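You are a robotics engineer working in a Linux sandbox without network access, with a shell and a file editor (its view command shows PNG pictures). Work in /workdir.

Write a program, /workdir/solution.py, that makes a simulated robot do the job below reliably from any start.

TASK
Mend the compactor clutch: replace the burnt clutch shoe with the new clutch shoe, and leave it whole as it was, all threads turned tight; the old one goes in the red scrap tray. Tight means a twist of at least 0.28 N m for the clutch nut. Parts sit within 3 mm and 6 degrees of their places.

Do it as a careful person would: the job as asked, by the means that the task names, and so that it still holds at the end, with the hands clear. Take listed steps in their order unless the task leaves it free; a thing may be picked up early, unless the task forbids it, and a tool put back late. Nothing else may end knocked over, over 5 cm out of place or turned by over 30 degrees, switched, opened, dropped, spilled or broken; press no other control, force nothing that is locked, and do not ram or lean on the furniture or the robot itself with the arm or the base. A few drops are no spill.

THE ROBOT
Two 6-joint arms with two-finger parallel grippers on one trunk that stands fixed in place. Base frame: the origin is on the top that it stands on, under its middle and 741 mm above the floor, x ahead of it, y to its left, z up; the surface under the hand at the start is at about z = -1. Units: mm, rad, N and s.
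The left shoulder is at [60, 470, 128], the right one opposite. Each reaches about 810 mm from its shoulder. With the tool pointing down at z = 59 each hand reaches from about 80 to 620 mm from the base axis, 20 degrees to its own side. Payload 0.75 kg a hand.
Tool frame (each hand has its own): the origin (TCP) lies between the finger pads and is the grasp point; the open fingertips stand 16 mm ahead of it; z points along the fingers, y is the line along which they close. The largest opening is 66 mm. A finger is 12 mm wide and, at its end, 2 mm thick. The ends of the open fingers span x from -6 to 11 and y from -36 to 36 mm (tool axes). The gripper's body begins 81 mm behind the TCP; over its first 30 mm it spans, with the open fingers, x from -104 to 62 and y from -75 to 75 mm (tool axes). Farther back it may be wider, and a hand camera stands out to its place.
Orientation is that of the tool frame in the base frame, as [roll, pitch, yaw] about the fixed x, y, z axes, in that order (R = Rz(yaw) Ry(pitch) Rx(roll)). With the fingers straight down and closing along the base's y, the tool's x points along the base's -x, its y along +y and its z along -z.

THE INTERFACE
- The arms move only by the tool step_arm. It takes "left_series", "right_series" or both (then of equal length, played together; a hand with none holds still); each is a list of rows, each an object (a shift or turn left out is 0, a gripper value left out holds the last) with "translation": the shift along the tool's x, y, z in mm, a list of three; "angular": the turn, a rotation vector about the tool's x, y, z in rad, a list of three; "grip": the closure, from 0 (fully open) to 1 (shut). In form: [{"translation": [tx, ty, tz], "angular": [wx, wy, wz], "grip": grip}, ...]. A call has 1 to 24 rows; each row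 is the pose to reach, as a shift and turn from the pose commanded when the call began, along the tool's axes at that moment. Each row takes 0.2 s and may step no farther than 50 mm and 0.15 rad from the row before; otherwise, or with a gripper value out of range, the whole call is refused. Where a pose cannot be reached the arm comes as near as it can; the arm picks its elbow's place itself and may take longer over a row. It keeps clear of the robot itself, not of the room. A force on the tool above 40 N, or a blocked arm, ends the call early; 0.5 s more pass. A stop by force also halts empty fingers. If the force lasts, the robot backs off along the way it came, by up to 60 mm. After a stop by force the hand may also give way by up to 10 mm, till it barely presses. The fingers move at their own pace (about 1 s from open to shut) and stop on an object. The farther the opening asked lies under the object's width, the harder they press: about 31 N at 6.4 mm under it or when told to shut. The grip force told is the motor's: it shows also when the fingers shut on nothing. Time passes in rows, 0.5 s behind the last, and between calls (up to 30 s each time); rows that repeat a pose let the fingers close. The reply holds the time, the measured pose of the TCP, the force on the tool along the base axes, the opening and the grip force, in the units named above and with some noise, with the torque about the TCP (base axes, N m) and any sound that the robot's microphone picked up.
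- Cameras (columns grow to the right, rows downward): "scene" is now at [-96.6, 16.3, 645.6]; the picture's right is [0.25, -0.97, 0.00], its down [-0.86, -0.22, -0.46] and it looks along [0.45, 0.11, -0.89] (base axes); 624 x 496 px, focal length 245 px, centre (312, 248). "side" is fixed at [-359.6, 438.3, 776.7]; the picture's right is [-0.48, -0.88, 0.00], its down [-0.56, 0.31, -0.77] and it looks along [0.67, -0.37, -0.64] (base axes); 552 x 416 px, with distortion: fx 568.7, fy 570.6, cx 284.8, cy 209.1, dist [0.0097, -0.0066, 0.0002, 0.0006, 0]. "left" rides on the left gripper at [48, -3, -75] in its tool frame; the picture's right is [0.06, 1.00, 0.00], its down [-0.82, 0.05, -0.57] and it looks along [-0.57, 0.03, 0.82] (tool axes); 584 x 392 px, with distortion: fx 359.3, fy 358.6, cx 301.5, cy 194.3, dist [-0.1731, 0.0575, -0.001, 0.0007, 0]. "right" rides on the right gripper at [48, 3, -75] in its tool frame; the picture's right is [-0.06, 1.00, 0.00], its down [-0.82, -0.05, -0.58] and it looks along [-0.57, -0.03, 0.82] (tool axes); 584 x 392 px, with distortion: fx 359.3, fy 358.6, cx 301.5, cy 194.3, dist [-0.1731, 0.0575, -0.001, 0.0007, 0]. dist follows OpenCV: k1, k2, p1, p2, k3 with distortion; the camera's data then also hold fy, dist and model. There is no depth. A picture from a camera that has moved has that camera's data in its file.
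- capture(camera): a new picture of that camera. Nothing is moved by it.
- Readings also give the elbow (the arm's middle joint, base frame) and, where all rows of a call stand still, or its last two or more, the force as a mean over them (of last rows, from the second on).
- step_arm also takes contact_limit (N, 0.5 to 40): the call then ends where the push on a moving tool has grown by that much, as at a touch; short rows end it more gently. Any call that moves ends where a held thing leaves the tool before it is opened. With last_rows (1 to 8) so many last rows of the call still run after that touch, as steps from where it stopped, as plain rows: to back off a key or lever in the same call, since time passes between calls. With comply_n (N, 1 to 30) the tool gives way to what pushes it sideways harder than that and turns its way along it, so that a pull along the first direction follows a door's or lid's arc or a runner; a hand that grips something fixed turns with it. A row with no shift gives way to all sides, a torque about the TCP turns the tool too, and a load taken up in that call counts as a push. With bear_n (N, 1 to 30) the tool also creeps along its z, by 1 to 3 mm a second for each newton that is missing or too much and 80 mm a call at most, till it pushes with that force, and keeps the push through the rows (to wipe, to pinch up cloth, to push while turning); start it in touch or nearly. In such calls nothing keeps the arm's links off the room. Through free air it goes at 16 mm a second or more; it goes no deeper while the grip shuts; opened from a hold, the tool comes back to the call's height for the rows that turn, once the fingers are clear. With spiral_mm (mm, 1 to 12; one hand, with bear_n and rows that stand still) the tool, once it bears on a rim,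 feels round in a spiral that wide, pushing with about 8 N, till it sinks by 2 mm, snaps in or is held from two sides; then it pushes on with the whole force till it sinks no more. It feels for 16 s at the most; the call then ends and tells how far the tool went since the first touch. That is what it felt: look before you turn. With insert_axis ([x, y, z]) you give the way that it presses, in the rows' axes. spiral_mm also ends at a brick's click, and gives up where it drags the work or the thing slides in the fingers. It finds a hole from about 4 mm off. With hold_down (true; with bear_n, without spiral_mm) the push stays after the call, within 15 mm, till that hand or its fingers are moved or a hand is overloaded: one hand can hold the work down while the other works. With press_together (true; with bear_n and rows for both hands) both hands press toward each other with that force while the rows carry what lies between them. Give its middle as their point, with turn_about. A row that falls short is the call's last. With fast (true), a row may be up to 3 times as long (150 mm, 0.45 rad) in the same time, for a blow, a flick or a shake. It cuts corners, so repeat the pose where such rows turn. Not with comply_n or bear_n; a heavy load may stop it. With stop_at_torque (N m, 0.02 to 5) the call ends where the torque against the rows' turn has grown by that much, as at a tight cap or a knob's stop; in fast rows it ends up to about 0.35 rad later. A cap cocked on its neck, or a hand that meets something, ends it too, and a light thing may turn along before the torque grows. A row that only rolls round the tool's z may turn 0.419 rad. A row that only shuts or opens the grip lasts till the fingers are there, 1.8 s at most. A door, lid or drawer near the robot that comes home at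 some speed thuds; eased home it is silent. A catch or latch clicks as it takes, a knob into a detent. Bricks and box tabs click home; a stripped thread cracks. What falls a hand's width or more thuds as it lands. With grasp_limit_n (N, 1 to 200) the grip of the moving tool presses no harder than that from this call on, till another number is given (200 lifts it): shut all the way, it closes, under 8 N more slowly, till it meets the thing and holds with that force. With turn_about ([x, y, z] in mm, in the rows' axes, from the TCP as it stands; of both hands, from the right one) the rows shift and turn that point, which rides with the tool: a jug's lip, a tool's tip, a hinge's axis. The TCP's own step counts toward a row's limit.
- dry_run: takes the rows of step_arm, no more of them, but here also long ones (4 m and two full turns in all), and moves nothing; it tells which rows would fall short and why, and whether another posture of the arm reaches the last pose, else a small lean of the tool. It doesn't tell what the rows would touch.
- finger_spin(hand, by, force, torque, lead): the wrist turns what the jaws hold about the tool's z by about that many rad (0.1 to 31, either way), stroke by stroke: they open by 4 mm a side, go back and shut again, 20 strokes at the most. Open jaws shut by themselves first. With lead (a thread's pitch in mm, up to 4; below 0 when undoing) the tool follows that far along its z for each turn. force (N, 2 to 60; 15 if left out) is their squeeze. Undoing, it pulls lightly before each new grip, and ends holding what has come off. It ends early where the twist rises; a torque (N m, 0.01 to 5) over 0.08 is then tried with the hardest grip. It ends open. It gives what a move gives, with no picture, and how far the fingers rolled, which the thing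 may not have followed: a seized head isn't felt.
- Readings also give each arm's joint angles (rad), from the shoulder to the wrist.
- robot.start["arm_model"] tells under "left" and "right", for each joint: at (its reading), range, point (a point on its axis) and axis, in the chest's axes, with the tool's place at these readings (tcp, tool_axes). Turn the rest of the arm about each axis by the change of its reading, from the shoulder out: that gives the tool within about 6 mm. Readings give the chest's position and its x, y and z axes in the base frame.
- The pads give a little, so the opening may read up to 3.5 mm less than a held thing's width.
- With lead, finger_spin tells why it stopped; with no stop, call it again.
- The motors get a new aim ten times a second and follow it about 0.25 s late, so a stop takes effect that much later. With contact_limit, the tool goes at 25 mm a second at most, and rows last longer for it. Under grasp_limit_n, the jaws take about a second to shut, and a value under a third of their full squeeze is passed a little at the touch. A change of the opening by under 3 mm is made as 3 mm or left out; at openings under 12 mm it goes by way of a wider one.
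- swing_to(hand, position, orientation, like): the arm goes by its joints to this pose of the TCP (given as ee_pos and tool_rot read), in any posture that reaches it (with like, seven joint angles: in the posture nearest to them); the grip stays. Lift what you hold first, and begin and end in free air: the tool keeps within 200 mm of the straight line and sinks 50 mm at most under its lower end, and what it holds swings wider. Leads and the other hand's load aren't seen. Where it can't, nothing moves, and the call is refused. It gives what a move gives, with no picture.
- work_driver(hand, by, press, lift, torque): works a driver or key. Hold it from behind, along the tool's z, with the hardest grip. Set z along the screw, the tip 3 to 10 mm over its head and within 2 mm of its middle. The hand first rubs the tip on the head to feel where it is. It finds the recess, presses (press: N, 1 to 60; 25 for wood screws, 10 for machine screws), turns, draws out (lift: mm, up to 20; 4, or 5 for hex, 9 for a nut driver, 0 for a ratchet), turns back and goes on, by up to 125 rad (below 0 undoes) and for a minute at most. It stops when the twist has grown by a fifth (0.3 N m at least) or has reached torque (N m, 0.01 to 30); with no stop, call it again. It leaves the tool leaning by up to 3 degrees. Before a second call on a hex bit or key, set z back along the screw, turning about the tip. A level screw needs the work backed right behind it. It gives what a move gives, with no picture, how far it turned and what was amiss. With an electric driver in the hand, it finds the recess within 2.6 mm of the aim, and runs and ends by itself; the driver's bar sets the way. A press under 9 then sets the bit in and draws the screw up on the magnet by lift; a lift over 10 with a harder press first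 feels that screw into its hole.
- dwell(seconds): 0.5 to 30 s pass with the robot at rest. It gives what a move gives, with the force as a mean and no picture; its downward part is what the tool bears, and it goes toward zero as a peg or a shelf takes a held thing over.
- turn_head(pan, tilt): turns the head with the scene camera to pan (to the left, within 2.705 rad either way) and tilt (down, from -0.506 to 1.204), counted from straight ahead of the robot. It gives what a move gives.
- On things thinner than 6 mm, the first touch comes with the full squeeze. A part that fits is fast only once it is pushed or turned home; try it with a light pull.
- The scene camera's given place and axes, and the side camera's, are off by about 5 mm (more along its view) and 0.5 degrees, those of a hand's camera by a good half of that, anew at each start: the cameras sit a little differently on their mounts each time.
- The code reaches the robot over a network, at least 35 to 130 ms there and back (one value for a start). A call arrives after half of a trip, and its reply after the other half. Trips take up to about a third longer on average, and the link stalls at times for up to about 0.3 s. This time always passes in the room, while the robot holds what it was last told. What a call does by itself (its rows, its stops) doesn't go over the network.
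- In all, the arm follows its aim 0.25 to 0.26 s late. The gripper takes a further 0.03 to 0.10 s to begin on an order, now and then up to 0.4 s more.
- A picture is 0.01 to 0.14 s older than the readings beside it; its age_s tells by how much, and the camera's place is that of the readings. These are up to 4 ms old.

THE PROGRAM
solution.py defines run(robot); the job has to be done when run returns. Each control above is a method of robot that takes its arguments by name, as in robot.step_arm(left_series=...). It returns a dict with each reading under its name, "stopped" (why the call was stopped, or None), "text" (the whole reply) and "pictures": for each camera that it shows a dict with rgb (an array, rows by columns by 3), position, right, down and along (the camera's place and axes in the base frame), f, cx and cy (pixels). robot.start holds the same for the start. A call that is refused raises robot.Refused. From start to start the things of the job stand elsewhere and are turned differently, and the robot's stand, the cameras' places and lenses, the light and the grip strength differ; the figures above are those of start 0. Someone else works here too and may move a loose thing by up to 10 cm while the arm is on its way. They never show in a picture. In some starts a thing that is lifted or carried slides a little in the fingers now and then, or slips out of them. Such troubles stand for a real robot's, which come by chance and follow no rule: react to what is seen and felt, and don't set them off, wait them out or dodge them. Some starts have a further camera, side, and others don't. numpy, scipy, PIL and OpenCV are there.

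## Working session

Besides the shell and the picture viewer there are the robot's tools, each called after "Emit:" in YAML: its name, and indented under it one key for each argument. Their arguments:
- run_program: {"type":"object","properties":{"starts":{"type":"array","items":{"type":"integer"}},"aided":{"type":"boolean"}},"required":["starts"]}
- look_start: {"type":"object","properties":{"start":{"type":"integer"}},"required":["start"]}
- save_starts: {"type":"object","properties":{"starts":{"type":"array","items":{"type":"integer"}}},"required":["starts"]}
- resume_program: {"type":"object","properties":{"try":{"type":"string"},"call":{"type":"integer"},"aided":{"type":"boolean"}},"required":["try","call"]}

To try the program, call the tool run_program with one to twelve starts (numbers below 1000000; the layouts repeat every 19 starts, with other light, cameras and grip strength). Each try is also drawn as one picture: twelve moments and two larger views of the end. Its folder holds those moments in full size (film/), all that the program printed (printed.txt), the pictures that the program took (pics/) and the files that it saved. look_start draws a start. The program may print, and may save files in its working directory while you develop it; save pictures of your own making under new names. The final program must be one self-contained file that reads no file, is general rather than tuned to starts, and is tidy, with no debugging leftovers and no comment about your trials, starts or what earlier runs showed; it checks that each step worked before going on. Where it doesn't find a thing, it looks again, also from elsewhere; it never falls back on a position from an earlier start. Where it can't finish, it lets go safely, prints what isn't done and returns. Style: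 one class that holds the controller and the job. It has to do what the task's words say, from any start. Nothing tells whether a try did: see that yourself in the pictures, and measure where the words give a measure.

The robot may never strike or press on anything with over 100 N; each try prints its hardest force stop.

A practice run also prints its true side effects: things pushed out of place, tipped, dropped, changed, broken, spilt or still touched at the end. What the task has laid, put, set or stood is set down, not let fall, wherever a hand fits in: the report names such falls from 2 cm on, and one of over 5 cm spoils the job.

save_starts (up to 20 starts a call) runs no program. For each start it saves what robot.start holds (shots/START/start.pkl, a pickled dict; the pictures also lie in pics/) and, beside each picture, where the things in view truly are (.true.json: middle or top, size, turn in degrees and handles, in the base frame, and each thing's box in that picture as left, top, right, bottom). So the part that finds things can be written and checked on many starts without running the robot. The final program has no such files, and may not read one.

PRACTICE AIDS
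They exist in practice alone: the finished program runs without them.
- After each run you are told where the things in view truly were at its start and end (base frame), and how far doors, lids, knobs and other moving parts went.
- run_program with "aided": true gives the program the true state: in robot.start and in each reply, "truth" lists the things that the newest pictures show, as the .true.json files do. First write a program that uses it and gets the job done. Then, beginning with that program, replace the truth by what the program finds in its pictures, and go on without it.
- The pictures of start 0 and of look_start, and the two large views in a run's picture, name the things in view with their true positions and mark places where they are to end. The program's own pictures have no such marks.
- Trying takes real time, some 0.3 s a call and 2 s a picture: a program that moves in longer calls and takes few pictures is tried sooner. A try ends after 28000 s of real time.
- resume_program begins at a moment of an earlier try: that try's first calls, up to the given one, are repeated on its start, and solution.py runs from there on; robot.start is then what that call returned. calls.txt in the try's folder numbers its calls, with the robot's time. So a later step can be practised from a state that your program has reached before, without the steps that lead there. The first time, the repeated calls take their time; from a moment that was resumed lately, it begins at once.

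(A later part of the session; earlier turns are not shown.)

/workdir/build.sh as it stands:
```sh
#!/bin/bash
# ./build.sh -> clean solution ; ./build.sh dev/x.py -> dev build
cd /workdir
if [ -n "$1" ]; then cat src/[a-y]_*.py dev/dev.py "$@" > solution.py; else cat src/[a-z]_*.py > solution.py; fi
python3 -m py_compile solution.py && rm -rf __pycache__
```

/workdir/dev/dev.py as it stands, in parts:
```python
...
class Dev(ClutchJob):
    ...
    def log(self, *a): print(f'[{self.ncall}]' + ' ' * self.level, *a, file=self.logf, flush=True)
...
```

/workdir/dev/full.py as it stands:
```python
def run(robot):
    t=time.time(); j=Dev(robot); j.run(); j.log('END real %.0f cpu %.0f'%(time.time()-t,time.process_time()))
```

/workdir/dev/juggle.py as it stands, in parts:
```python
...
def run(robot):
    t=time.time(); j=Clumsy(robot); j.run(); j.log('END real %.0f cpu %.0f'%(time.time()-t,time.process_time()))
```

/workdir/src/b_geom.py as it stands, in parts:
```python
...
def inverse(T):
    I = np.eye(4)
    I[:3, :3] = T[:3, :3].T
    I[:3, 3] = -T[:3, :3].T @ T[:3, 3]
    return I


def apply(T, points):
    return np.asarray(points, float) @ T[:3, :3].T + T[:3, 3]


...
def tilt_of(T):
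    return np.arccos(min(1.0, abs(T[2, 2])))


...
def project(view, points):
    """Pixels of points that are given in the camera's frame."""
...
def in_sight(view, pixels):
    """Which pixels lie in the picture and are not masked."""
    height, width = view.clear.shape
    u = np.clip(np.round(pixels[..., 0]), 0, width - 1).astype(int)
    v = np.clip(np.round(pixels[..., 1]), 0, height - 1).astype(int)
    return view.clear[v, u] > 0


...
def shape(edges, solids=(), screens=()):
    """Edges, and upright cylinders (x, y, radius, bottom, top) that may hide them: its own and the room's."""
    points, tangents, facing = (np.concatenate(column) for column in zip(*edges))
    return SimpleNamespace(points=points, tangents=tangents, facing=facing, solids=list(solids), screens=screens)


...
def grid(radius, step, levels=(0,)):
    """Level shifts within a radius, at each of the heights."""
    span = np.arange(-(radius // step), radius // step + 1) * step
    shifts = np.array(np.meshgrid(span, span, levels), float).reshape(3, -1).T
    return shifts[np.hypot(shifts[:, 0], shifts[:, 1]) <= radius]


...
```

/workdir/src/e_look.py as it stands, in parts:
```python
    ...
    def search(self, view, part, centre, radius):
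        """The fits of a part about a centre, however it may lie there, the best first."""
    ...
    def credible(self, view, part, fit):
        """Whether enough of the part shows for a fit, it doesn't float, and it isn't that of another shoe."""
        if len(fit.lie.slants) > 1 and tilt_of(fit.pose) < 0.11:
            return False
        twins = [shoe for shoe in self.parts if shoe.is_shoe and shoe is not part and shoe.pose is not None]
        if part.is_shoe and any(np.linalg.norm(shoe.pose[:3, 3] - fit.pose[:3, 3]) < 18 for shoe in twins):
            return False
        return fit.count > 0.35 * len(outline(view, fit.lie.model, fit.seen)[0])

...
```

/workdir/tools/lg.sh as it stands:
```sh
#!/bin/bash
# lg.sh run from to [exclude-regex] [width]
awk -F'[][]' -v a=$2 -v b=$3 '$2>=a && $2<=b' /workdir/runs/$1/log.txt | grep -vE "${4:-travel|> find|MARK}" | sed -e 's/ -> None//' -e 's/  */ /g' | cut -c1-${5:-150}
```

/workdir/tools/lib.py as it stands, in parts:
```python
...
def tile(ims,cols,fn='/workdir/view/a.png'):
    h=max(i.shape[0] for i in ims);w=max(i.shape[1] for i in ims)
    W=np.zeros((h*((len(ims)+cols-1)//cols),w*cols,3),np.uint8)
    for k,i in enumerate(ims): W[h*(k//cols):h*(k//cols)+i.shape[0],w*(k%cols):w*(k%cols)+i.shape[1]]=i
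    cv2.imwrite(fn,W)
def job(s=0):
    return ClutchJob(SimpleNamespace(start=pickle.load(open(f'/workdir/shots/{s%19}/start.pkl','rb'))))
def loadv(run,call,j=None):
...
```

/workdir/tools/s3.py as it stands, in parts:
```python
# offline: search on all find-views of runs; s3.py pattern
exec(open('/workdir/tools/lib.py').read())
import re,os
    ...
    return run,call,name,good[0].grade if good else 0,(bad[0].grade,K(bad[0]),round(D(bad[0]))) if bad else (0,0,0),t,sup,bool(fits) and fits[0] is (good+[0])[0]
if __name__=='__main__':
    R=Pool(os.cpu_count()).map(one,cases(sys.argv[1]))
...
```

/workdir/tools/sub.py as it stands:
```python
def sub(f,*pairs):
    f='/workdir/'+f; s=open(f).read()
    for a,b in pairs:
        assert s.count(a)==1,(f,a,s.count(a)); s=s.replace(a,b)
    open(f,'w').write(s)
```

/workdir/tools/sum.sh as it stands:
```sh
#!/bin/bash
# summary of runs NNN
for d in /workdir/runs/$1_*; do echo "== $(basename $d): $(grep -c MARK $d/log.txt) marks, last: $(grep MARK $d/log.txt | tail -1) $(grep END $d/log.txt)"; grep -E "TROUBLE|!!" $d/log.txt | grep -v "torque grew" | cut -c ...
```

View /workdir/view/a.png

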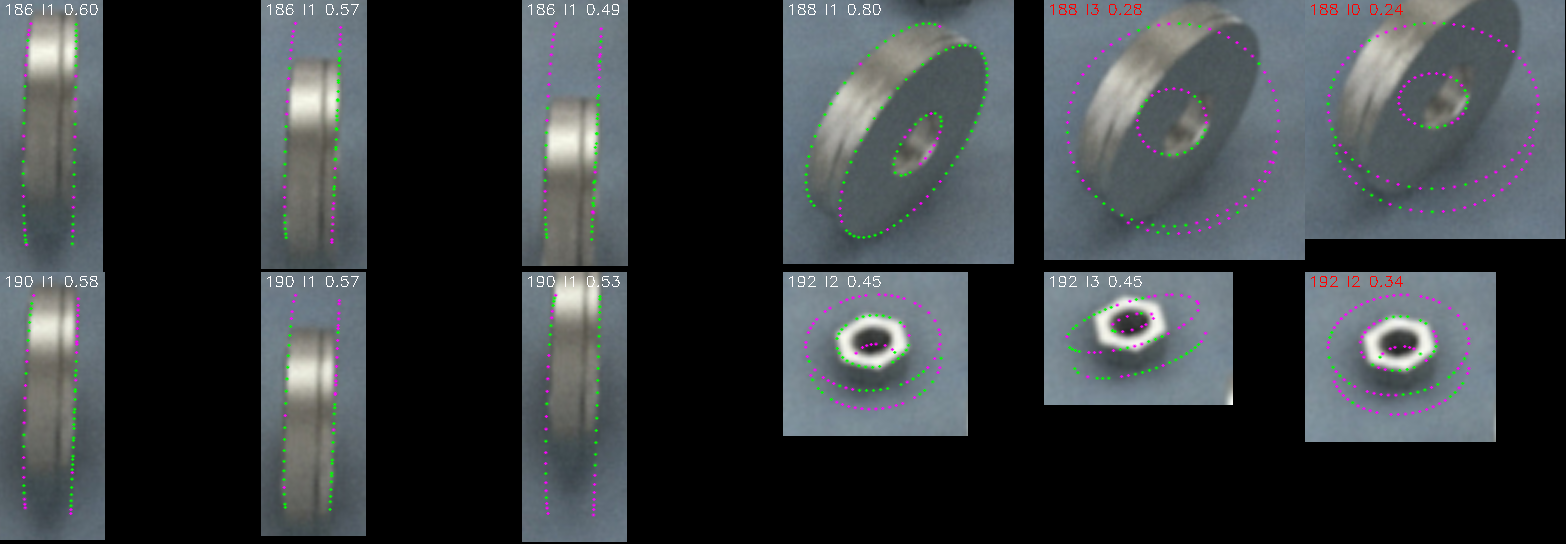

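```bash
cd /workdir && for s in 10 11 12 15; do echo "== $s"; grep -E "TROUBLE|!!|DROP|MARK" runs/030_start$s/log.txt | grep -v "torque grew\|on purpose\|thud" | sed -e 's/  */ /g' -e 's/ F\[.*gap[0-9./]*//' | cut -c1-130 | head -30; done
```

```text
== 10
[27] MARK nut on the table t=53
[105] DROP nut | r [-118.6 -34.5 55.9] t3.3 part[-119.1 -34.3 39.5]
[136] TROUBLE in put the right arm cannot reach [152. -52. 34.] | r [-126.8 72.6 21.6] t55.8
[143] MARK washer on the table t=273
[162] DROP washer | r [-14.7 -1.4 166.2] t13.0 part[-20.2 -4.9 148.3]
[198] MARK sheave on the table t=376
[218] DROP sheave | r [ -1.4 -63.5 157.6] t6.9 part[ -5.2 -62.3 129.3]
[247] MARK drum on the table t=469
[276] DROP drum | r [-245.3 -62.5 94.1] t1.3 part[-247.1 -65.7 38.7]
[324] TROUBLE in travel the right arm cannot reach [ 2. -604. 175.] | r [-47.7 59.4 129.1] t0.3
[368] TROUBLE in travel the right arm cannot reach [ 2. -604. 175.] | r [-11.4 89.7 130.6] t0.3
[417] TROUBLE in travel the right arm cannot reach [ 2. -604. 175.] | r [-48.8 56.8 124.5] t0.7
[468] TROUBLE in travel the right arm cannot reach [ 2. -604. 175.] | r [-48.4 56.3 128.2] t0.7
[518] TROUBLE in travel the right arm cannot reach [ 2. -604. 175.] | r [-46.9 58.9 134.8] t0.8
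[567] TROUBLE in travel the right arm cannot reach [ 2. -604. 175.] | r [-46.4 57.1 129.5] t0.4
[618] TROUBLE in travel the right arm cannot reach [ 2. -604. 175.] | r [-46.2 56.5 128.7] t0.5
[668] TROUBLE in travel the right arm cannot reach [ 2. -604. 175.] | r [-15.3 90.4 130.1] t0.2
== 11
[29] MARK nut on the table t=64
[96] DROP nut | r [ -27.6 -128.6 69.8] t12.6 part[ -26.8 -124.4 52.8]
[106] MARK washer on the table t=204
[124] DROP washer | r [-38.3 -29.7 164.6] t8.5 part[-38.4 -34.5 147.1]
[170] MARK sheave on the table t=308
[190] DROP sheave | r [-117.4 -92.5 68.5] t10.5 part[-114.2 -95.4 42.9]
[201] MARK drum on the table t=356
[231] DROP drum | r [-219.9 -76.6 101.4] t2.6 part[-218.4 -81.9 45.1]
[242] MARK cover on the table t=421
[265] DROP cover | r [ -56.2 -126.6 82. ] t12.9 part[ -56. -133.3 60.7]
[304] MARK burnt shoe in the scrap tray t=516
[325] DROP burnt shoe | l [ 30.5 185.1 87.9] t7.2 part[ 26.1 187.5 59.3]
[367] MARK new shoe on the clutch t=631
[382] DROP new shoe | r [-28.9 -16. 175.3] t6.9 part[-32.7 -16.8 146.2]
[434] MARK cover on the clutch t=759
[447] DROP cover | r [ 7.4 -40. 169. ] t6.7 part[ 3.2 -44.5 147.8]
[533] TROUBLE in find the cover was not found | r [-53.2 200.5 73.6] t31.3
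== 12
[31] MARK nut on the table t=69
[109] DROP nut | r [ -9.5 -72.7 125.3] t7.5 part[ -9.5 -70.1 107. ]
[200] MARK washer on the table t=405
[219] DROP washer | r [ -2.6 -27.4 166.4] t6.8 part[ -3.1 -32.2 148.7]
[356] TROUBLE in travel the right arm cannot reach [169. -19. 358.] | r [-287. -127.9 164.8] t0.6
[433] TROUBLE in travel the right arm cannot reach [-101. -605. 158.] | r [-144.8 -2.4 122.3] t16.5
[490] TROUBLE in travel the right arm cannot reach [-101. -605. 158.] | r [-145.4 -3.2 121.4] t16.4
[549] TROUBLE in travel the right arm cannot reach [-101. -605. 158.] | r [-155.7 58.3 50.1] t31.6
[583] MARK sheave on the table t=1232
[605] DROP sheave | r [ 0.5 -12.3 177.5] t4.4 part[ -1.6 -17.3 150.8]
[623] MARK drum on the table t=1294
[655] DROP drum | r [-67.1 -32.7 205.4] t11.1 part[-60.2 -26.2 149.3]
[719] !! step_arm right hand out of reach, approached as far as the arm can: row 3 (row 3: the arm would meet the robot's body; sh
[719] TROUBLE in travel the right arm stopped: it fell short | r [-405.3 -38.6 314.3] t17.7
[792] !! step_arm right hand out of reach, approached as far as the arm can: row 3 (row 3: the arm would meet the robot's body; sh
[792] TROUBLE in travel the right arm stopped: it fell short | r [-404.2 -35.2 309. ] t18.2
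[792] TROUBLE in travel the right arm cannot reach [-132. -82. 503.] | r [-404.2 -35.2 309. ] t18.2
[792] TROUBLE in travel the right arm cannot reach [-132. -82. 503.] | r [-404.2 -35.2 309. ] t18.2
[792] TROUBLE in travel the right arm cannot reach [-132. -82. 503.] | r [-404.2 -35.2 309. ] t18.2
[792] TROUBLE in travel the right arm cannot reach [-132. -82. 503.] | r [-404.2 -35.2 309. ] t18.2
[792] TROUBLE in travel the right arm cannot reach [-132. -82. 503.] | r [-404.2 -35.2 309. ] t18.2
[792] TROUBLE in travel the right arm cannot reach [-132. -82. 503.] | r [-404.2 -35.2 309. ] t18.2
== 15
[26] MARK nut on the table t=56
[85] DROP nut | r [-141.5 -49.9 58.2] t3.4 part[-140.2 -49.5 40.9]
[95] MARK washer on the table t=181
[112] DROP washer | r [-26. -94.2 124.4] t3.9 part[-27.5 -96.5 106.4]
[139] !! step_arm stopped in row 10 (right hand): the held thing left the tool; the commanded pose is now the measured one
[139] TROUBLE in travel the washer slipped from the fingers | r [ -95.7 -120. 70.4] t47.5
[164] !! step_arm stopped in row 10 (right hand): the held thing left the tool; the commanded pose is now the measured one
[164] TROUBLE in travel the washer slipped from the fingers | r [ -62.4 -120.2 72.1] t22.7
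[233] MARK sheave on the table t=436
[253] DROP sheave | r [ -27.7 -108.3 75.9] t8.1 part[ -25.7 -109.3 46.5]
[290] MARK drum on the table t=532
[319] DROP drum | r [ 5.5 -98.7 149.1] t16.7 part[ 11. -115.8 93.8]
[336] MARK cover on the table t=602
[359] DROP cover | r [-18.3 -50.5 169.1] t3.8 part[-21.3 -53.6 148.5]
[397] MARK burnt shoe in the scrap tray t=706
[414] DROP burnt shoe | r [-77.7 32.8 96.9] t13.5 part[-74.4 32.4 67.3]
[524] MARK new shoe on the clutch t=942
[542] DROP new shoe | l [-57.6 102.6 68. ] t8.0 part[-59.9 99.3 39.4]
[583] MARK cover on the clutch t=1065
[596] DROP cover | r [ 3. 1.6 164.2] t13.1 part[ -1.9 3.1 144.2]
[606] MARK drum on the clutch t=1107
[617] DROP drum | r [ 16. -88.1 155.6] t15.2 part[ 26.4 -82.3 101. ]
[705] TROUBLE in find the drum was not found | l [-82.3 389.4 161.4] t0.6
```

```bash
cd /workdir && cat > tools/ends.py <<'E'
# ends.py run... -> tiles the last film frames
exec(open('/workdir/tools/lib.py').read())
ims=[]
for r in sys.argv[1:]:
    im=cv2.imread(sorted(glob.glob(f'/workdir/runs/{r}/film/*.png'))[-1]); h,w=im.shape[:2]
    im=cv2.resize(im[int(.25*h):int(.8*h),int(.3*w):int(.85*w)],None,fx=1.5,fy=1.5,interpolation=cv2.INTER_CUBIC); cv2.putText(im,r,(3,16),0,.6,(255,255,255),2); ims.append(im)
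tile(ims,3)
E
python3 tools/ends.py 030_start{8,10,11,12,15}
```

```text
(no output)
```

View /workdir/view/a.png

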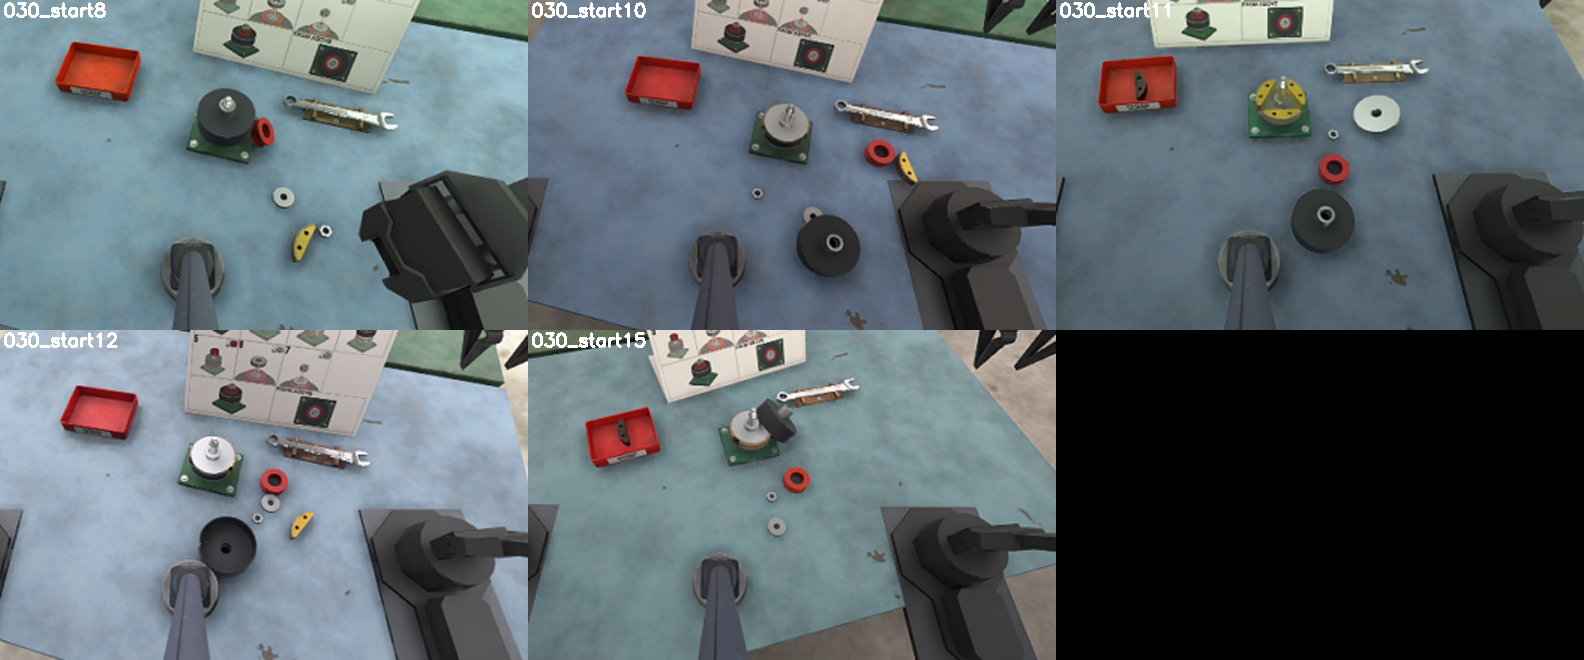

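```bash
cd /workdir && for d in runs/02[0-9]_* runs/030_*; do [ -f $d/log.txt ] || continue; n=$(grep -c "> put" $d/log.txt); s=$(grep -c "slipped from" $d/log.txt); echo -n "$(basename $d):$n/$s "; done; echo; grep -H "slipped from" runs/0[0-2]*/log.txt | sed -e 's/  */ /g' -e 's/runs.//' -e 's/.log.txt//' | cut -c1-140
```

```text
020_start0:0/0 021_start0:1/0 021_start6:0/0 022_start6:0/0 024_start6:0/0 025_start0:23/0 026_start0:15/1 026_start6:14/0 026_start9:13/0 027_start6:0/0 028_start1:12/2 028_start14:13/0 028_start2:14/0 028_start3:13/0 028_start4:13/0 028_start5:14/0 028_start7:12/0 028_start9:13/2 029_start2:11/0 029_start6:14/0 029_start8:12/0 030_start10:5/0 030_start11:12/0 030_start12:8/0 030_start13:3/0 030_start15:18/2 030_start8:4/0 
026_start0:[335] TROUBLE in travel the new shoe slipped from the fingers | r [ -53. -280.7 60.8] t7.4 F[ 0.3 0.3 -1.7] Tz0.02 gap0.0/24.0
028_start1:[356] TROUBLE in travel the new shoe slipped from the fingers | r [-70.1 106. 68.3] t0.9 F[ 0.5 1.3 -1.1] Tz0.0 gap0.0/19.2
028_start1:[568] TROUBLE in travel the sheave slipped from the fingers | r [-64.6 -36.4 135.3] t0.5 F[-1.4 -1.9 -0.3] Tz-0.02 gap9.2/0.0
028_start9:[94] TROUBLE in travel the nut slipped from the fingers | r [-95.7 -80.5 58.2] t0.1 F[ 0.2 2.1 -0.6] Tz0.05 gap0.0/25.5
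028_start9:[374] TROUBLE in travel the drum slipped from the fingers | r [-99. -74.6 141.5] t0.2 F[-0.5 -1.3 0.3] Tz0.05 gap0.0/17.2
```

```bash
cd /workdir && python3 - <<'E'
exec(open('tools/sub.py').read())
sub('src/e_look.py',('if len(fit.lie.slants) > 1 and tilt_of(fit.pose) < 0.11:','if tilt_of(fit.pose) < 0.5 * tilt_of(fit.lie.slants[0]):'))
E
cp -r src old/src_v031; ./build.sh dev/full.py
```

```text
(no output)
```

Emit:
run_program:
  starts: [29,30,31,32,34,35,36,37,46]
  aided: false

```text
start 29: the program ran to its end; ended at 1353 s after 751 calls; force stops 0; side effects: none; picture: runs/031_start29/film.png
truly, at the start (base frame, mm): clutch shoe middle [197.0, -382.0, 9.0], turned 133.0 degrees; clutch drum middle [270.0, -142.0, 78.0], turned -103.0 degrees; belt sheave middle [270.0, -142.0, 96.0], turned -103.0 degrees; cup washer middle [270.0, -142.0, 112.0], turned -103.0 degrees; clutch nut middle [270.0, -142.0, 121.0], turned -103.0 degrees; red scrap tray top [414.0, 133.0, 3.0], turned -99.0 degrees; spanner middle [323.0, -385.0, 18.0], turned -102.0 degrees; leaflet middle [576.0, -155.0, 131.0], turned -105.0 degrees
truly, at the end (base frame, mm): clutch shoe middle [233.0, -134.0, 55.0], turned 167.0 degrees; shoe cover middle [270.0, -143.0, 74.0], turned -106.0 degrees; clutch drum middle [270.0, -142.0, 78.0], turned -108.0 degrees; belt sheave middle [271.0, -142.0, 96.0], turned -103.0 degrees; cup washer middle [271.0, -142.0, 112.0], turned -102.0 degrees; clutch nut middle [270.0, -142.0, 121.0], turned 124.0 degrees; burnt clutch shoe middle [425.0, 131.0, 13.0], turned -100.0 degrees; red scrap tray top [414.0, 133.0, 3.0], turned -99.0 degrees; spanner middle [323.0, -385.0, 18.0], turned -102.0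 degrees; scrap tray middle [414.0, 133.0, 16.0], turned -99.0 degrees

start 30: the program ran to its end; ended at 1165 s after 706 calls; force stops 0; side effects: none; picture: runs/031_start30/film.png
truly, at the start (base frame, mm): clutch shoe middle [354.0, -232.0, 0.0], turned 166.0 degrees; clutch drum middle [310.0, -66.0, 69.0], turned -89.0 degrees; belt sheave middle [310.0, -66.0, 87.0], turned -89.0 degrees; cup washer middle [310.0, -66.0, 103.0], turned -89.0 degrees; clutch nut middle [310.0, -66.0, 115.0], turned -139.0 degrees; red scrap tray top [382.0, 236.0, -6.0], turned -85.0 degrees; scrap tray middle [382.0, 236.0, 8.0], turned -85.0 degrees; spanner middle [420.0, -288.0, 9.0], turned -88.0 degrees; leaflet middle [606.0, 15.0, 123.0], turned -88.0 degrees
truly, at the end (base frame, mm): clutch shoe middle [271.0, -67.0, 46.0], turned -179.0 degrees; clutch drum middle [310.0, -65.0, 69.0], turned -88.0 degrees; belt sheave middle [310.0, -65.0, 87.0], turned -89.0 degrees; cup washer middle [310.0, -66.0, 103.0], turned 0.0 degrees; clutch nut middle [310.0, -66.0, 112.0], turned -173.0 degrees; burnt clutch shoe middle [386.0, 234.0, 4.0], turned -84.0 degrees; red scrap tray top [382.0, 236.0, -6.0], turned -85.0 degrees; spanner middle [420.0, -288.0, 9.0], turned -88.0 degrees; scrap tray middle [382.0, 236.0, 8.0], turned -85.0 degrees

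start 31: the program ran to its end; ended at 1210 s after 690 calls; force stops 0; side effects: none; picture: runs/031_start31/film.png
truly, at the start (base frame, mm): clutch shoe middle [134.0, -227.0, 4.0], turned 48.0 degrees; clutch drum middle [267.0, -47.0, 73.0], turned -105.0 degrees; belt sheave middle [267.0, -47.0, 91.0], turned -105.0 degrees; cup washer middle [267.0, -47.0, 107.0], turned -105.0 degrees; clutch nut middle [267.0, -47.0, 116.0], turned -105.0 degrees; red scrap tray top [420.0, 222.0, -2.0], turned -101.0 degrees; leaflet middle [488.0, -207.0, 127.0], turned -100.0 degrees; spanner middle [311.0, -292.0, 13.0], turned -104.0 degrees; scrap tray middle [420.0, 222.0, 11.0], turned -101.0 degrees
truly, at the end (base frame, mm): clutch shoe middle [229.0, -37.0, 50.0], turned 165.0 degrees; clutch drum middle [267.0, -48.0, 73.0], turned -108.0 degrees; belt sheave middle [267.0, -48.0, 91.0], turned -107.0 degrees; cup washer middle [267.0, -48.0, 107.0], turned -112.0 degrees; clutch nut middle [267.0, -47.0, 116.0], turned 135.0 degrees; burnt clutch shoe middle [417.0, 218.0, 8.0], turned -100.0 degrees; red scrap tray top [420.0, 222.0, -2.0], turned -101.0 degrees; spanner middle [311.0, -292.0, 13.0], turned -104.0 degrees; leaflet middle [488.0, -207.0, 127.0], turned -100.0 degrees; scrap tray middle [420.0, 222.0, 11.0], turned -101.0 degrees

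start 32: the program ran to its end; ended at 1062 s after 650 calls; force stops 0; side effects: none; picture: runs/031_start32/film.png
truly, at the start (base frame, mm): clutch shoe middle [98.0, -293.0, 3.0], turned -113.0 degrees; clutch drum middle [309.0, -154.0, 72.0], turned -92.0 degrees; belt sheave middle [309.0, -154.0, 90.0], turned -92.0 degrees; cup washer middle [309.0, -154.0, 106.0], turned -92.0 degrees; clutch nut middle [309.0, -154.0, 115.0], turned -92.0 degrees; red scrap tray top [398.0, 144.0, -3.0], turned -88.0 degrees; spanner middle [408.0, -382.0, 12.0], turned -91.0 degrees; leaflet middle [598.0, -102.0, 126.0], turned -89.0 degrees
truly, at the end (base frame, mm): clutch shoe middle [271.0, -152.0, 49.0], turned 178.0 degrees; clutch drum middle [309.0, -153.0, 72.0], turned -92.0 degrees; belt sheave middle [310.0, -153.0, 90.0], turned -94.0 degrees; cup washer middle [309.0, -154.0, 106.0], turned -92.0 degrees; clutch nut middle [309.0, -154.0, 115.0], turned 119.0 degrees; burnt clutch shoe middle [402.0, 139.0, 7.0], turned -90.0 degrees; red scrap tray top [398.0, 144.0, -3.0], turned -88.0 degrees; spanner middle [408.0, -382.0, 12.0], turned -91.0 degrees; scrap tray middle [398.0, 144.0, 11.0], turned -88.0 degrees

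start 34: the program ran to its end; ended at 1077 s after 668 calls; force stops 0; side effects: none; picture: runs/031_start34/film.png
truly, at the start (base frame, mm): clutch shoe middle [342.0, 54.0, 9.0], turned 109.0 degrees; clutch drum middle [337.0, -71.0, 78.0], turned -76.0 degrees; belt sheave middle [337.0, -71.0, 96.0], turned -76.0 degrees; cup washer middle [337.0, -71.0, 112.0], turned -76.0 degrees; clutch nut middle [337.0, -71.0, 124.0], turned -112.0 degrees; red scrap tray top [342.0, 240.0, 3.0], turned -72.0 degrees; scrap tray middle [342.0, 240.0, 17.0], turned -72.0 degrees; spanner middle [494.0, -263.0, 18.0], turned -76.0 degrees; leaflet middle [630.0, -18.0, 132.0], turned -68.0 degrees
truly, at the end (base frame, mm): clutch shoe middle [300.0, -80.0, 55.0], turned -166.0 degrees; clutch shoe middle [364.0, -98.0, 55.0], turned -46.0 degrees; clutch shoe middle [348.0, -34.0, 55.0], turned 74.0 degrees; shoe cover middle [337.0, -71.0, 74.0], turned -74.0 degrees; clutch drum middle [337.0, -71.0, 78.0], turned -75.0 degrees; belt sheave middle [337.0, -71.0, 96.0], turned -76.0 degrees; cup washer middle [337.0, -70.0, 112.0], turned -76.0 degrees; clutch nut middle [337.0, -71.0, 121.0], turned -56.0 degrees; burnt clutch shoe middle [346.0, 244.0, 13.0], turned -70.0 degrees; red scrap tray top [342.0, 239.0, 3.0], turned -72.0 degrees; scrap tray middle [342.0, 239.0, 17.0], turned -72.0 degrees; spanner middle [494.0, -263.0, 18.0], turned -76.0 degrees

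start 35: the program ran to its end; ended at 1005 s after 627 calls; force stops 0; side effects: none; picture: runs/031_start35/film.png
truly, at the start (base frame, mm): clutch shoe middle [282.0, -289.0, 8.0], turned 174.0 degrees; clutch drum middle [309.0, 18.0, 77.0], turned -77.0 degrees; belt sheave middle [309.0, 18.0, 95.0], turned -77.0 degrees; cup washer middle [309.0, 18.0, 111.0], turned -77.0 degrees; clutch nut middle [309.0, 18.0, 122.0], turned 73.0 degrees; red scrap tray top [321.0, 328.0, 2.0], turned -73.0 degrees; spanner middle [461.0, -179.0, 17.0], turned -77.0 degrees; scrap tray middle [321.0, 328.0, 15.0], turned -73.0 degrees; leaflet middle [617.0, -7.0, 130.0], turned -86.0 degrees
truly, at the end (base frame, mm): clutch shoe middle [271.0, 9.0, 54.0], turned -167.0 degrees; clutch drum middle [309.0, 18.0, 77.0], turned -78.0 degrees; belt sheave middle [310.0, 17.0, 95.0], turned -45.0 degrees; cup washer middle [309.0, 18.0, 111.0], turned -78.0 degrees; clutch nut middle [309.0, 18.0, 120.0], turned 76.0 degrees; burnt clutch shoe middle [323.0, 328.0, 12.0], turned -75.0 degrees; red scrap tray top [321.0, 328.0, 2.0], turned -73.0 degrees; scrap tray middle [321.0, 328.0, 15.0], turned -73.0 degrees; spanner middle [461.0, -179.0, 17.0], turned -77.0 degrees

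start 36: the program ran to its end; ended at 1197 s after 702 calls; force stops 0; side effects: none; picture: runs/031_start36/film.png
truly, at the start (base frame, mm): clutch shoe middle [8.0, -205.0, 1.0], turned -81.0 degrees; clutch drum middle [230.0, -187.0, 70.0], turned -103.0 degrees; belt sheave middle [230.0, -187.0, 88.0], turned -103.0 degrees; cup washer middle [230.0, -187.0, 104.0], turned -103.0 degrees; clutch nut middle [230.0, -187.0, 114.0], turned 157.0 degrees; red scrap tray top [377.0, 86.0, -5.0], turned -99.0 degrees; leaflet middle [467.0, -362.0, 123.0], turned -109.0 degrees; spanner middle [279.0, -431.0, 10.0], turned -103.0 degrees
truly, at the end (base frame, mm): clutch shoe middle [192.0, -178.0, 47.0], turned 166.0 degrees; clutch drum middle [230.0, -187.0, 70.0], turned -79.0 degrees; belt sheave middle [230.0, -188.0, 88.0], turned -105.0 degrees; cup washer middle [230.0, -187.0, 104.0], turned -103.0 degrees; clutch nut middle [230.0, -187.0, 113.0], turned 67.0 degrees; burnt clutch shoe middle [380.0, 83.0, 5.0], turned -101.0 degrees; red scrap tray top [377.0, 86.0, -5.0], turned -99.0 degrees; spanner middle [279.0, -431.0, 10.0], turned -103.0 degrees; leaflet middle [467.0, -362.0, 123.0], turned -109.0 degrees

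start 37: the program ran to its end; ended at 1227 s after 705 calls; force stops 0; side effects: none; picture: runs/031_start37/film.png
truly, at the start (base frame, mm): clutch shoe middle [94.0, -22.0, 5.0], turned 29.0 degrees; clutch drum middle [252.0, 72.0, 74.0], turned -78.0 degrees; belt sheave middle [252.0, 72.0, 92.0], turned -78.0 degrees; cup washer middle [252.0, 72.0, 108.0], turned -78.0 degrees; clutch nut middle [252.0, 72.0, 120.0], turned -136.0 degrees; red scrap tray top [268.0, 382.0, -1.0], turned -74.0 degrees; scrap tray middle [268.0, 382.0, 12.0], turned -74.0 degrees; leaflet middle [529.0, 213.0, 127.0], turned -81.0 degrees
truly, at the end (base frame, mm): clutch shoe middle [214.0, 64.0, 51.0], turned -168.0 degrees; clutch drum middle [252.0, 72.0, 74.0], turned -76.0 degrees; belt sheave middle [252.0, 72.0, 92.0], turned -78.0 degrees; cup washer middle [252.0, 71.0, 108.0], turned -79.0 degrees; clutch nut middle [252.0, 72.0, 117.0], turned -171.0 degrees; burnt clutch shoe middle [266.0, 380.0, 9.0], turned -74.0 degrees; red scrap tray top [268.0, 382.0, -1.0], turned -74.0 degrees; scrap tray middle [268.0, 382.0, 12.0], turned -74.0 degrees; leaflet middle [529.0, 213.0, 127.0], turned -81.0 degrees; spanner middle [401.0, -127.0, 14.0], turned -78.0 degrees

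start 46: the program ran to its end; ended at 1113 s after 640 calls; force stops 0; side effects: none; picture: runs/031_start46/film.png
truly, at the start (base frame, mm): clutch shoe middle [52.0, -192.0, 5.0], turned 58.0 degrees; clutch drum middle [274.0, -63.0, 74.0], turned -104.0 degrees; belt sheave middle [274.0, -63.0, 92.0], turned -104.0 degrees; cup washer middle [274.0, -63.0, 108.0], turned -104.0 degrees; clutch nut middle [274.0, -63.0, 117.0], turned -104.0 degrees; red scrap tray top [426.0, 207.0, -1.0], turned -100.0 degrees; spanner middle [320.0, -307.0, 14.0], turned -104.0 degrees; leaflet middle [527.0, -230.0, 128.0], turned -107.0 degrees; scrap tray middle [426.0, 207.0, 13.0], turned -100.0 degrees
truly, at the end (base frame, mm): clutch shoe middle [237.0, -54.0, 51.0], turned 165.0 degrees; clutch drum middle [274.0, -63.0, 74.0], turned -104.0 degrees; belt sheave middle [274.0, -63.0, 92.0], turned -104.0 degrees; cup washer middle [274.0, -63.0, 108.0], turned -105.0 degrees; clutch nut middle [274.0, -63.0, 117.0], turned 126.0 degrees; burnt clutch shoe middle [425.0, 205.0, 9.0], turned -99.0 degrees; red scrap tray top [426.0, 207.0, -1.0], turned -100.0 degrees; spanner middle [320.0, -307.0, 14.0], turned -104.0 degrees; leaflet middle [527.0, -230.0, 128.0], turned -107.0 degrees; scrap tray middle [426.0, 207.0, 13.0], turned -100.0 degrees
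```

```bash
cd /workdir && ls runs/031_start29; tools/sum.sh 031 140 6 | sed -e 's/  */ /g'; cat > tools/tight.py <<'E'
# tight.py NNN: idle twist, and the peak twists of each tightening grip
import sys,glob,re
for d in sorted(glob.glob(f'/workdir/runs/{sys.argv[1]}_*')):
    t=open(d+'/log.txt').read()
    if '> pull_tight' not in t: print(d[14:],'no tightening'); continue
    out=[]
    for g in t[t.index('> pull_tight'):].split('grasp nut')[1:]:
        z=[float(x) for x in re.findall(r'turn_nut.*? Tz(\S+)',g)]; f=re.search(r'gap\S+/(\S+)',g)[1]
        out.append(f'grip {f} n{len(z)} {z[-4:]}')
    print(d[14:],*out)
E
python3 tools/tight.py 031
```

```text
calls.txt
film
film.png
log.txt
p
pics
printed.txt
solution.py
v
== 031_start29: 12 marks, last: [630] MARK nut on the clutch t=1144 [751] END real 1242 cpu 143
[311] TROUBLE in take the burnt shoe is no longer where it was | l [-91.9 116.4 46.5] t0.9 F[ 0. 0.5 -1.2] Tz-0.02 gap38.9/0.1
[655] !! force [ 2.3 2.7 -18.2]
== 031_start30: 12 marks, last: [589] MARK nut on the clutch t=969 [706] END real 1061 cpu 76
[310] !! step_arm stopped in row 11 (left hand): the held thing left the tool; the commanded pose is now the measured one
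[310] TROUBLE in travel the burnt shoe slipped from the fingers | l [ 1.4 211.6 87.8] t1.0 F[ 1.5 -2.1 -1. ] Tz-0.04 gap0.0/22.5
== 031_start31: 12 marks, last: [573] MARK nut on the clutch t=1004 [690] END real 1117 cpu 80
[151] !! step_arm stopped in row 5 (right hand): the held thing left the tool; the commanded pose is now the measured one
[151] TROUBLE in travel the washer slipped from the fingers | r [-64.4 -42.4 132.3] t0.3 F[ 1. 2.6 -0.4] Tz-0.02 gap0.0/20.0
[319] !! step_arm stopped in row 4 (left hand): the held thing left the tool; the commanded pose is now the measured one
[319] TROUBLE in slide the burnt shoe slipped from the fingers | l [-41.3 6.4 101.8] t13.2 F[-0.7 -0.5 -1.6] Tz0.05 gap0.0/24.3
[449] !! step_arm stopped in row 6 (right hand): the held thing left the tool; the commanded pose is now the measured one
[449] TROUBLE in travel the drum slipped from the fingers | r [-139.6 -79.6 122.1] t0.2 F[-0.2 -2.2 -0.3] Tz0.0 gap0.0/16.5
== 031_start32: 12 marks, last: [534] MARK nut on the clutch t=867 [650] END real 996 cpu 61
[147] !! force [-2.5 -4.7 17.2]
== 031_start34: 12 marks, last: [541] MARK nut on the clutch t=870 [668] END real 985 cpu 65
== 031_start35: 12 marks, last: [504] MARK nut on the clutch t=803 [627] END real 937 cpu 59
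== 031_start36: 12 marks, last: [587] MARK nut on the clutch t=994 [702] END real 1079 cpu 64
[80] !! force [ 2.7 5. -18.2]
[512] !! step_arm stopped in row 5 (right hand): the held thing left the tool; the commanded pose is now the measured one
[512] TROUBLE in travel the sheave slipped from the fingers | r [140.2 62.5 69.1] t0.6 F[-0.8 -0.2 -1.6] Tz0.01 gap10.8/0.0
[609] !! force [ 2.5 4.3 -18.7]
== 031_start37: 12 marks, last: [574] MARK nut on the clutch t=966 [705] END real 1118 cpu 65
== 031_start46: 12 marks, last: [522] MARK nut on the clutch t=904 [640] END real 1024 cpu 59
[230] !! force [-1.7 -5.2 18.4]
031_start29 grip 33.0 n3 [0.23, 0.4, 0.42]
031_start30 grip 29.3 n4 [0.21, 0.31, 0.41, 0.45]
031_start31 grip 31.3 n5 [0.31, 0.39, 0.36, 0.43]
031_start32 grip 32.9 n4 [0.23, 0.36, 0.39, 0.4]
031_start34 grip 33.0 n4 [0.19, 0.35, 0.44, 0.51]
031_start35 grip 32.7 n6 [0.28, 0.31, 0.4, 0.37]
031_start36 grip 33.0 n4 [0.21, 0.36, 0.42, 0.45]
031_start37 grip 26.7 n5 [0.27, 0.41, 0.43, 0.34]
031_start46 grip 32.7 n4 [0.19, 0.42, 0.45, 0.49]
```

```bash
cd /workdir; tools/lg.sh 031_start29 728 751 "MARK|settle|travel" 140; python3 - <<'E'
exec(open('/workdir/tools/lib.py').read())
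j=job(); a=j.arms[1]
print(a.points,a.axes,a.zero,a.limits+a.zero[:,None],a.home,sep='\n')
E
```

```text
[739] see nut:0 sup 0.99 n 103 [ -0.2 0.2 117.7] y65.4 t0.6 
[743] grasp nut | r [ -0.3 3.3 134.5] t0.3 F[1.1 2.7 0.2] Tz-0.01 gap18.4/33.0
[745] turn_nut 0.03 -> -0.00 | r [ -0.3 3.3 134.5] t0.2 F[ 1.5 0.3 -1.1] Tz0.23 gap18.0/33.2
[746] turn_nut 0.03 -> 0.01 | r [ -0.2 3.3 134.5] t0.2 F[ 2.4 1. -1.3] Tz0.4 gap18.4/33.1
[747] turn_nut 0.03 -> 0.00 | r [ -0.1 3.2 134.5] t0.2 F[ 2.1 1.1 -2.2] Tz0.42 gap18.4/33.1
[749] let_go 33 | r [ -0.1 3.2 134.5] t0.2 F[ 0.9 0. -1. ] Tz-0.05 gap33.1/0.1
[751] END real 1242 cpu 143
[[  59.9 -469.9   79.8]
 [  59.9 -469.9  127.8]
 [ 150.2 -303.3  367.9]
 [ 238.7 -139.9  441.9]
 [ 283.   -58.3  478.9]
 [ 281.8  -60.3  374.2]]
[[ 0.    0.    1.  ]
 [-0.88  0.48  0.  ]
 [-0.88  0.48  0.  ]
 [ 0.44  0.82  0.37]
 [-0.88  0.48  0.  ]
 [-0.01 -0.02 -1.  ]]
[1.07 0.47 0.72 0.   1.97 1.06]
[[-3.05  3.05]
 [-1.82  1.22]
 [ 0.03  3.11]
 [-3.05  3.05]
 [-1.83  2.2 ]
 [-3.05  3.05]]
[[ -1.    -0.01  -0.01 280.7 ]
 [ -0.01   1.    -0.02 -62.2 ]
 [  0.01  -0.02  -1.   279.2 ]
 [  0.     0.     0.     1.  ]]
```

```bash
cd /workdir
cat > tools/c2.py <<'E'
# c2.py cols size run:from:to:x,y,z:radius  (rel. clutch) -> crops of the nearest hand views that show the place
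exec(open('/workdir/tools/lib.py').read())
import os
def views(run,a,b,P,n,margin=60):
    out=[]
    for f in sorted(glob.glob(f'/workdir/runs/{run}/p/0*.pkl')):
        c=int(os.path.basename(f)[:4])
        if not a<=c<=b: continue
        v=loadv(run,c)
        if not hasattr(v,'mount'): continue
        s=apply(inverse(v.camera),v.clutch[:3,3]+P); uv=project(v,s)
        if s[2]>60 and in_sight(v,uv+grid(margin,margin/2)[:,:2]*150/s[2]).all() and not any(np.linalg.norm(v.camera[:3,3]-o[2].camera[:3,3])<30 for o in out): out.append((s[2],c,v,uv))
    return sorted(out,key=lambda o:o[0])[:n]
if __name__=='__main__':
  ims=[]; n=int(sys.argv[1]); S=int(sys.argv[2])
  for a in sys.argv[3:]:
    run,f,t,P,r=a.split(':'); V=views(run,int(f),int(t),np.array(eval(P),float),n)
    for d,c,v,uv in V:
        h=int(float(r)*360/d); im=cv2.getRectSubPix(np.ascontiguousarray(v.rgb[...,::-1]),(2*h,2*h),tuple(map(float,uv)))
        im=np.ascontiguousarray((255*(cv2.resize(im,(S,S),interpolation=cv2.INTER_CUBIC)/255)**.6).astype(np.uint8)[::-1,::-1]); cv2.putText(im,'%d d%d'%(c,d),(3,14),0,.5,(255,255,255),1); ims.append(im)
    ims+=[np.zeros((9,9,3),np.uint8)]*(n-len(V))
  tile(ims,max(n,6))
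E
python3 tools/c2.py 3 250 030_start12:656:720:-189,-23,30:75 030_start11:448:533:-9,-205,13:65 030_start15:618:705:33,-70,61:75 030_start8:202:297:-11,-76,29:50
```

```text
(no output)
```

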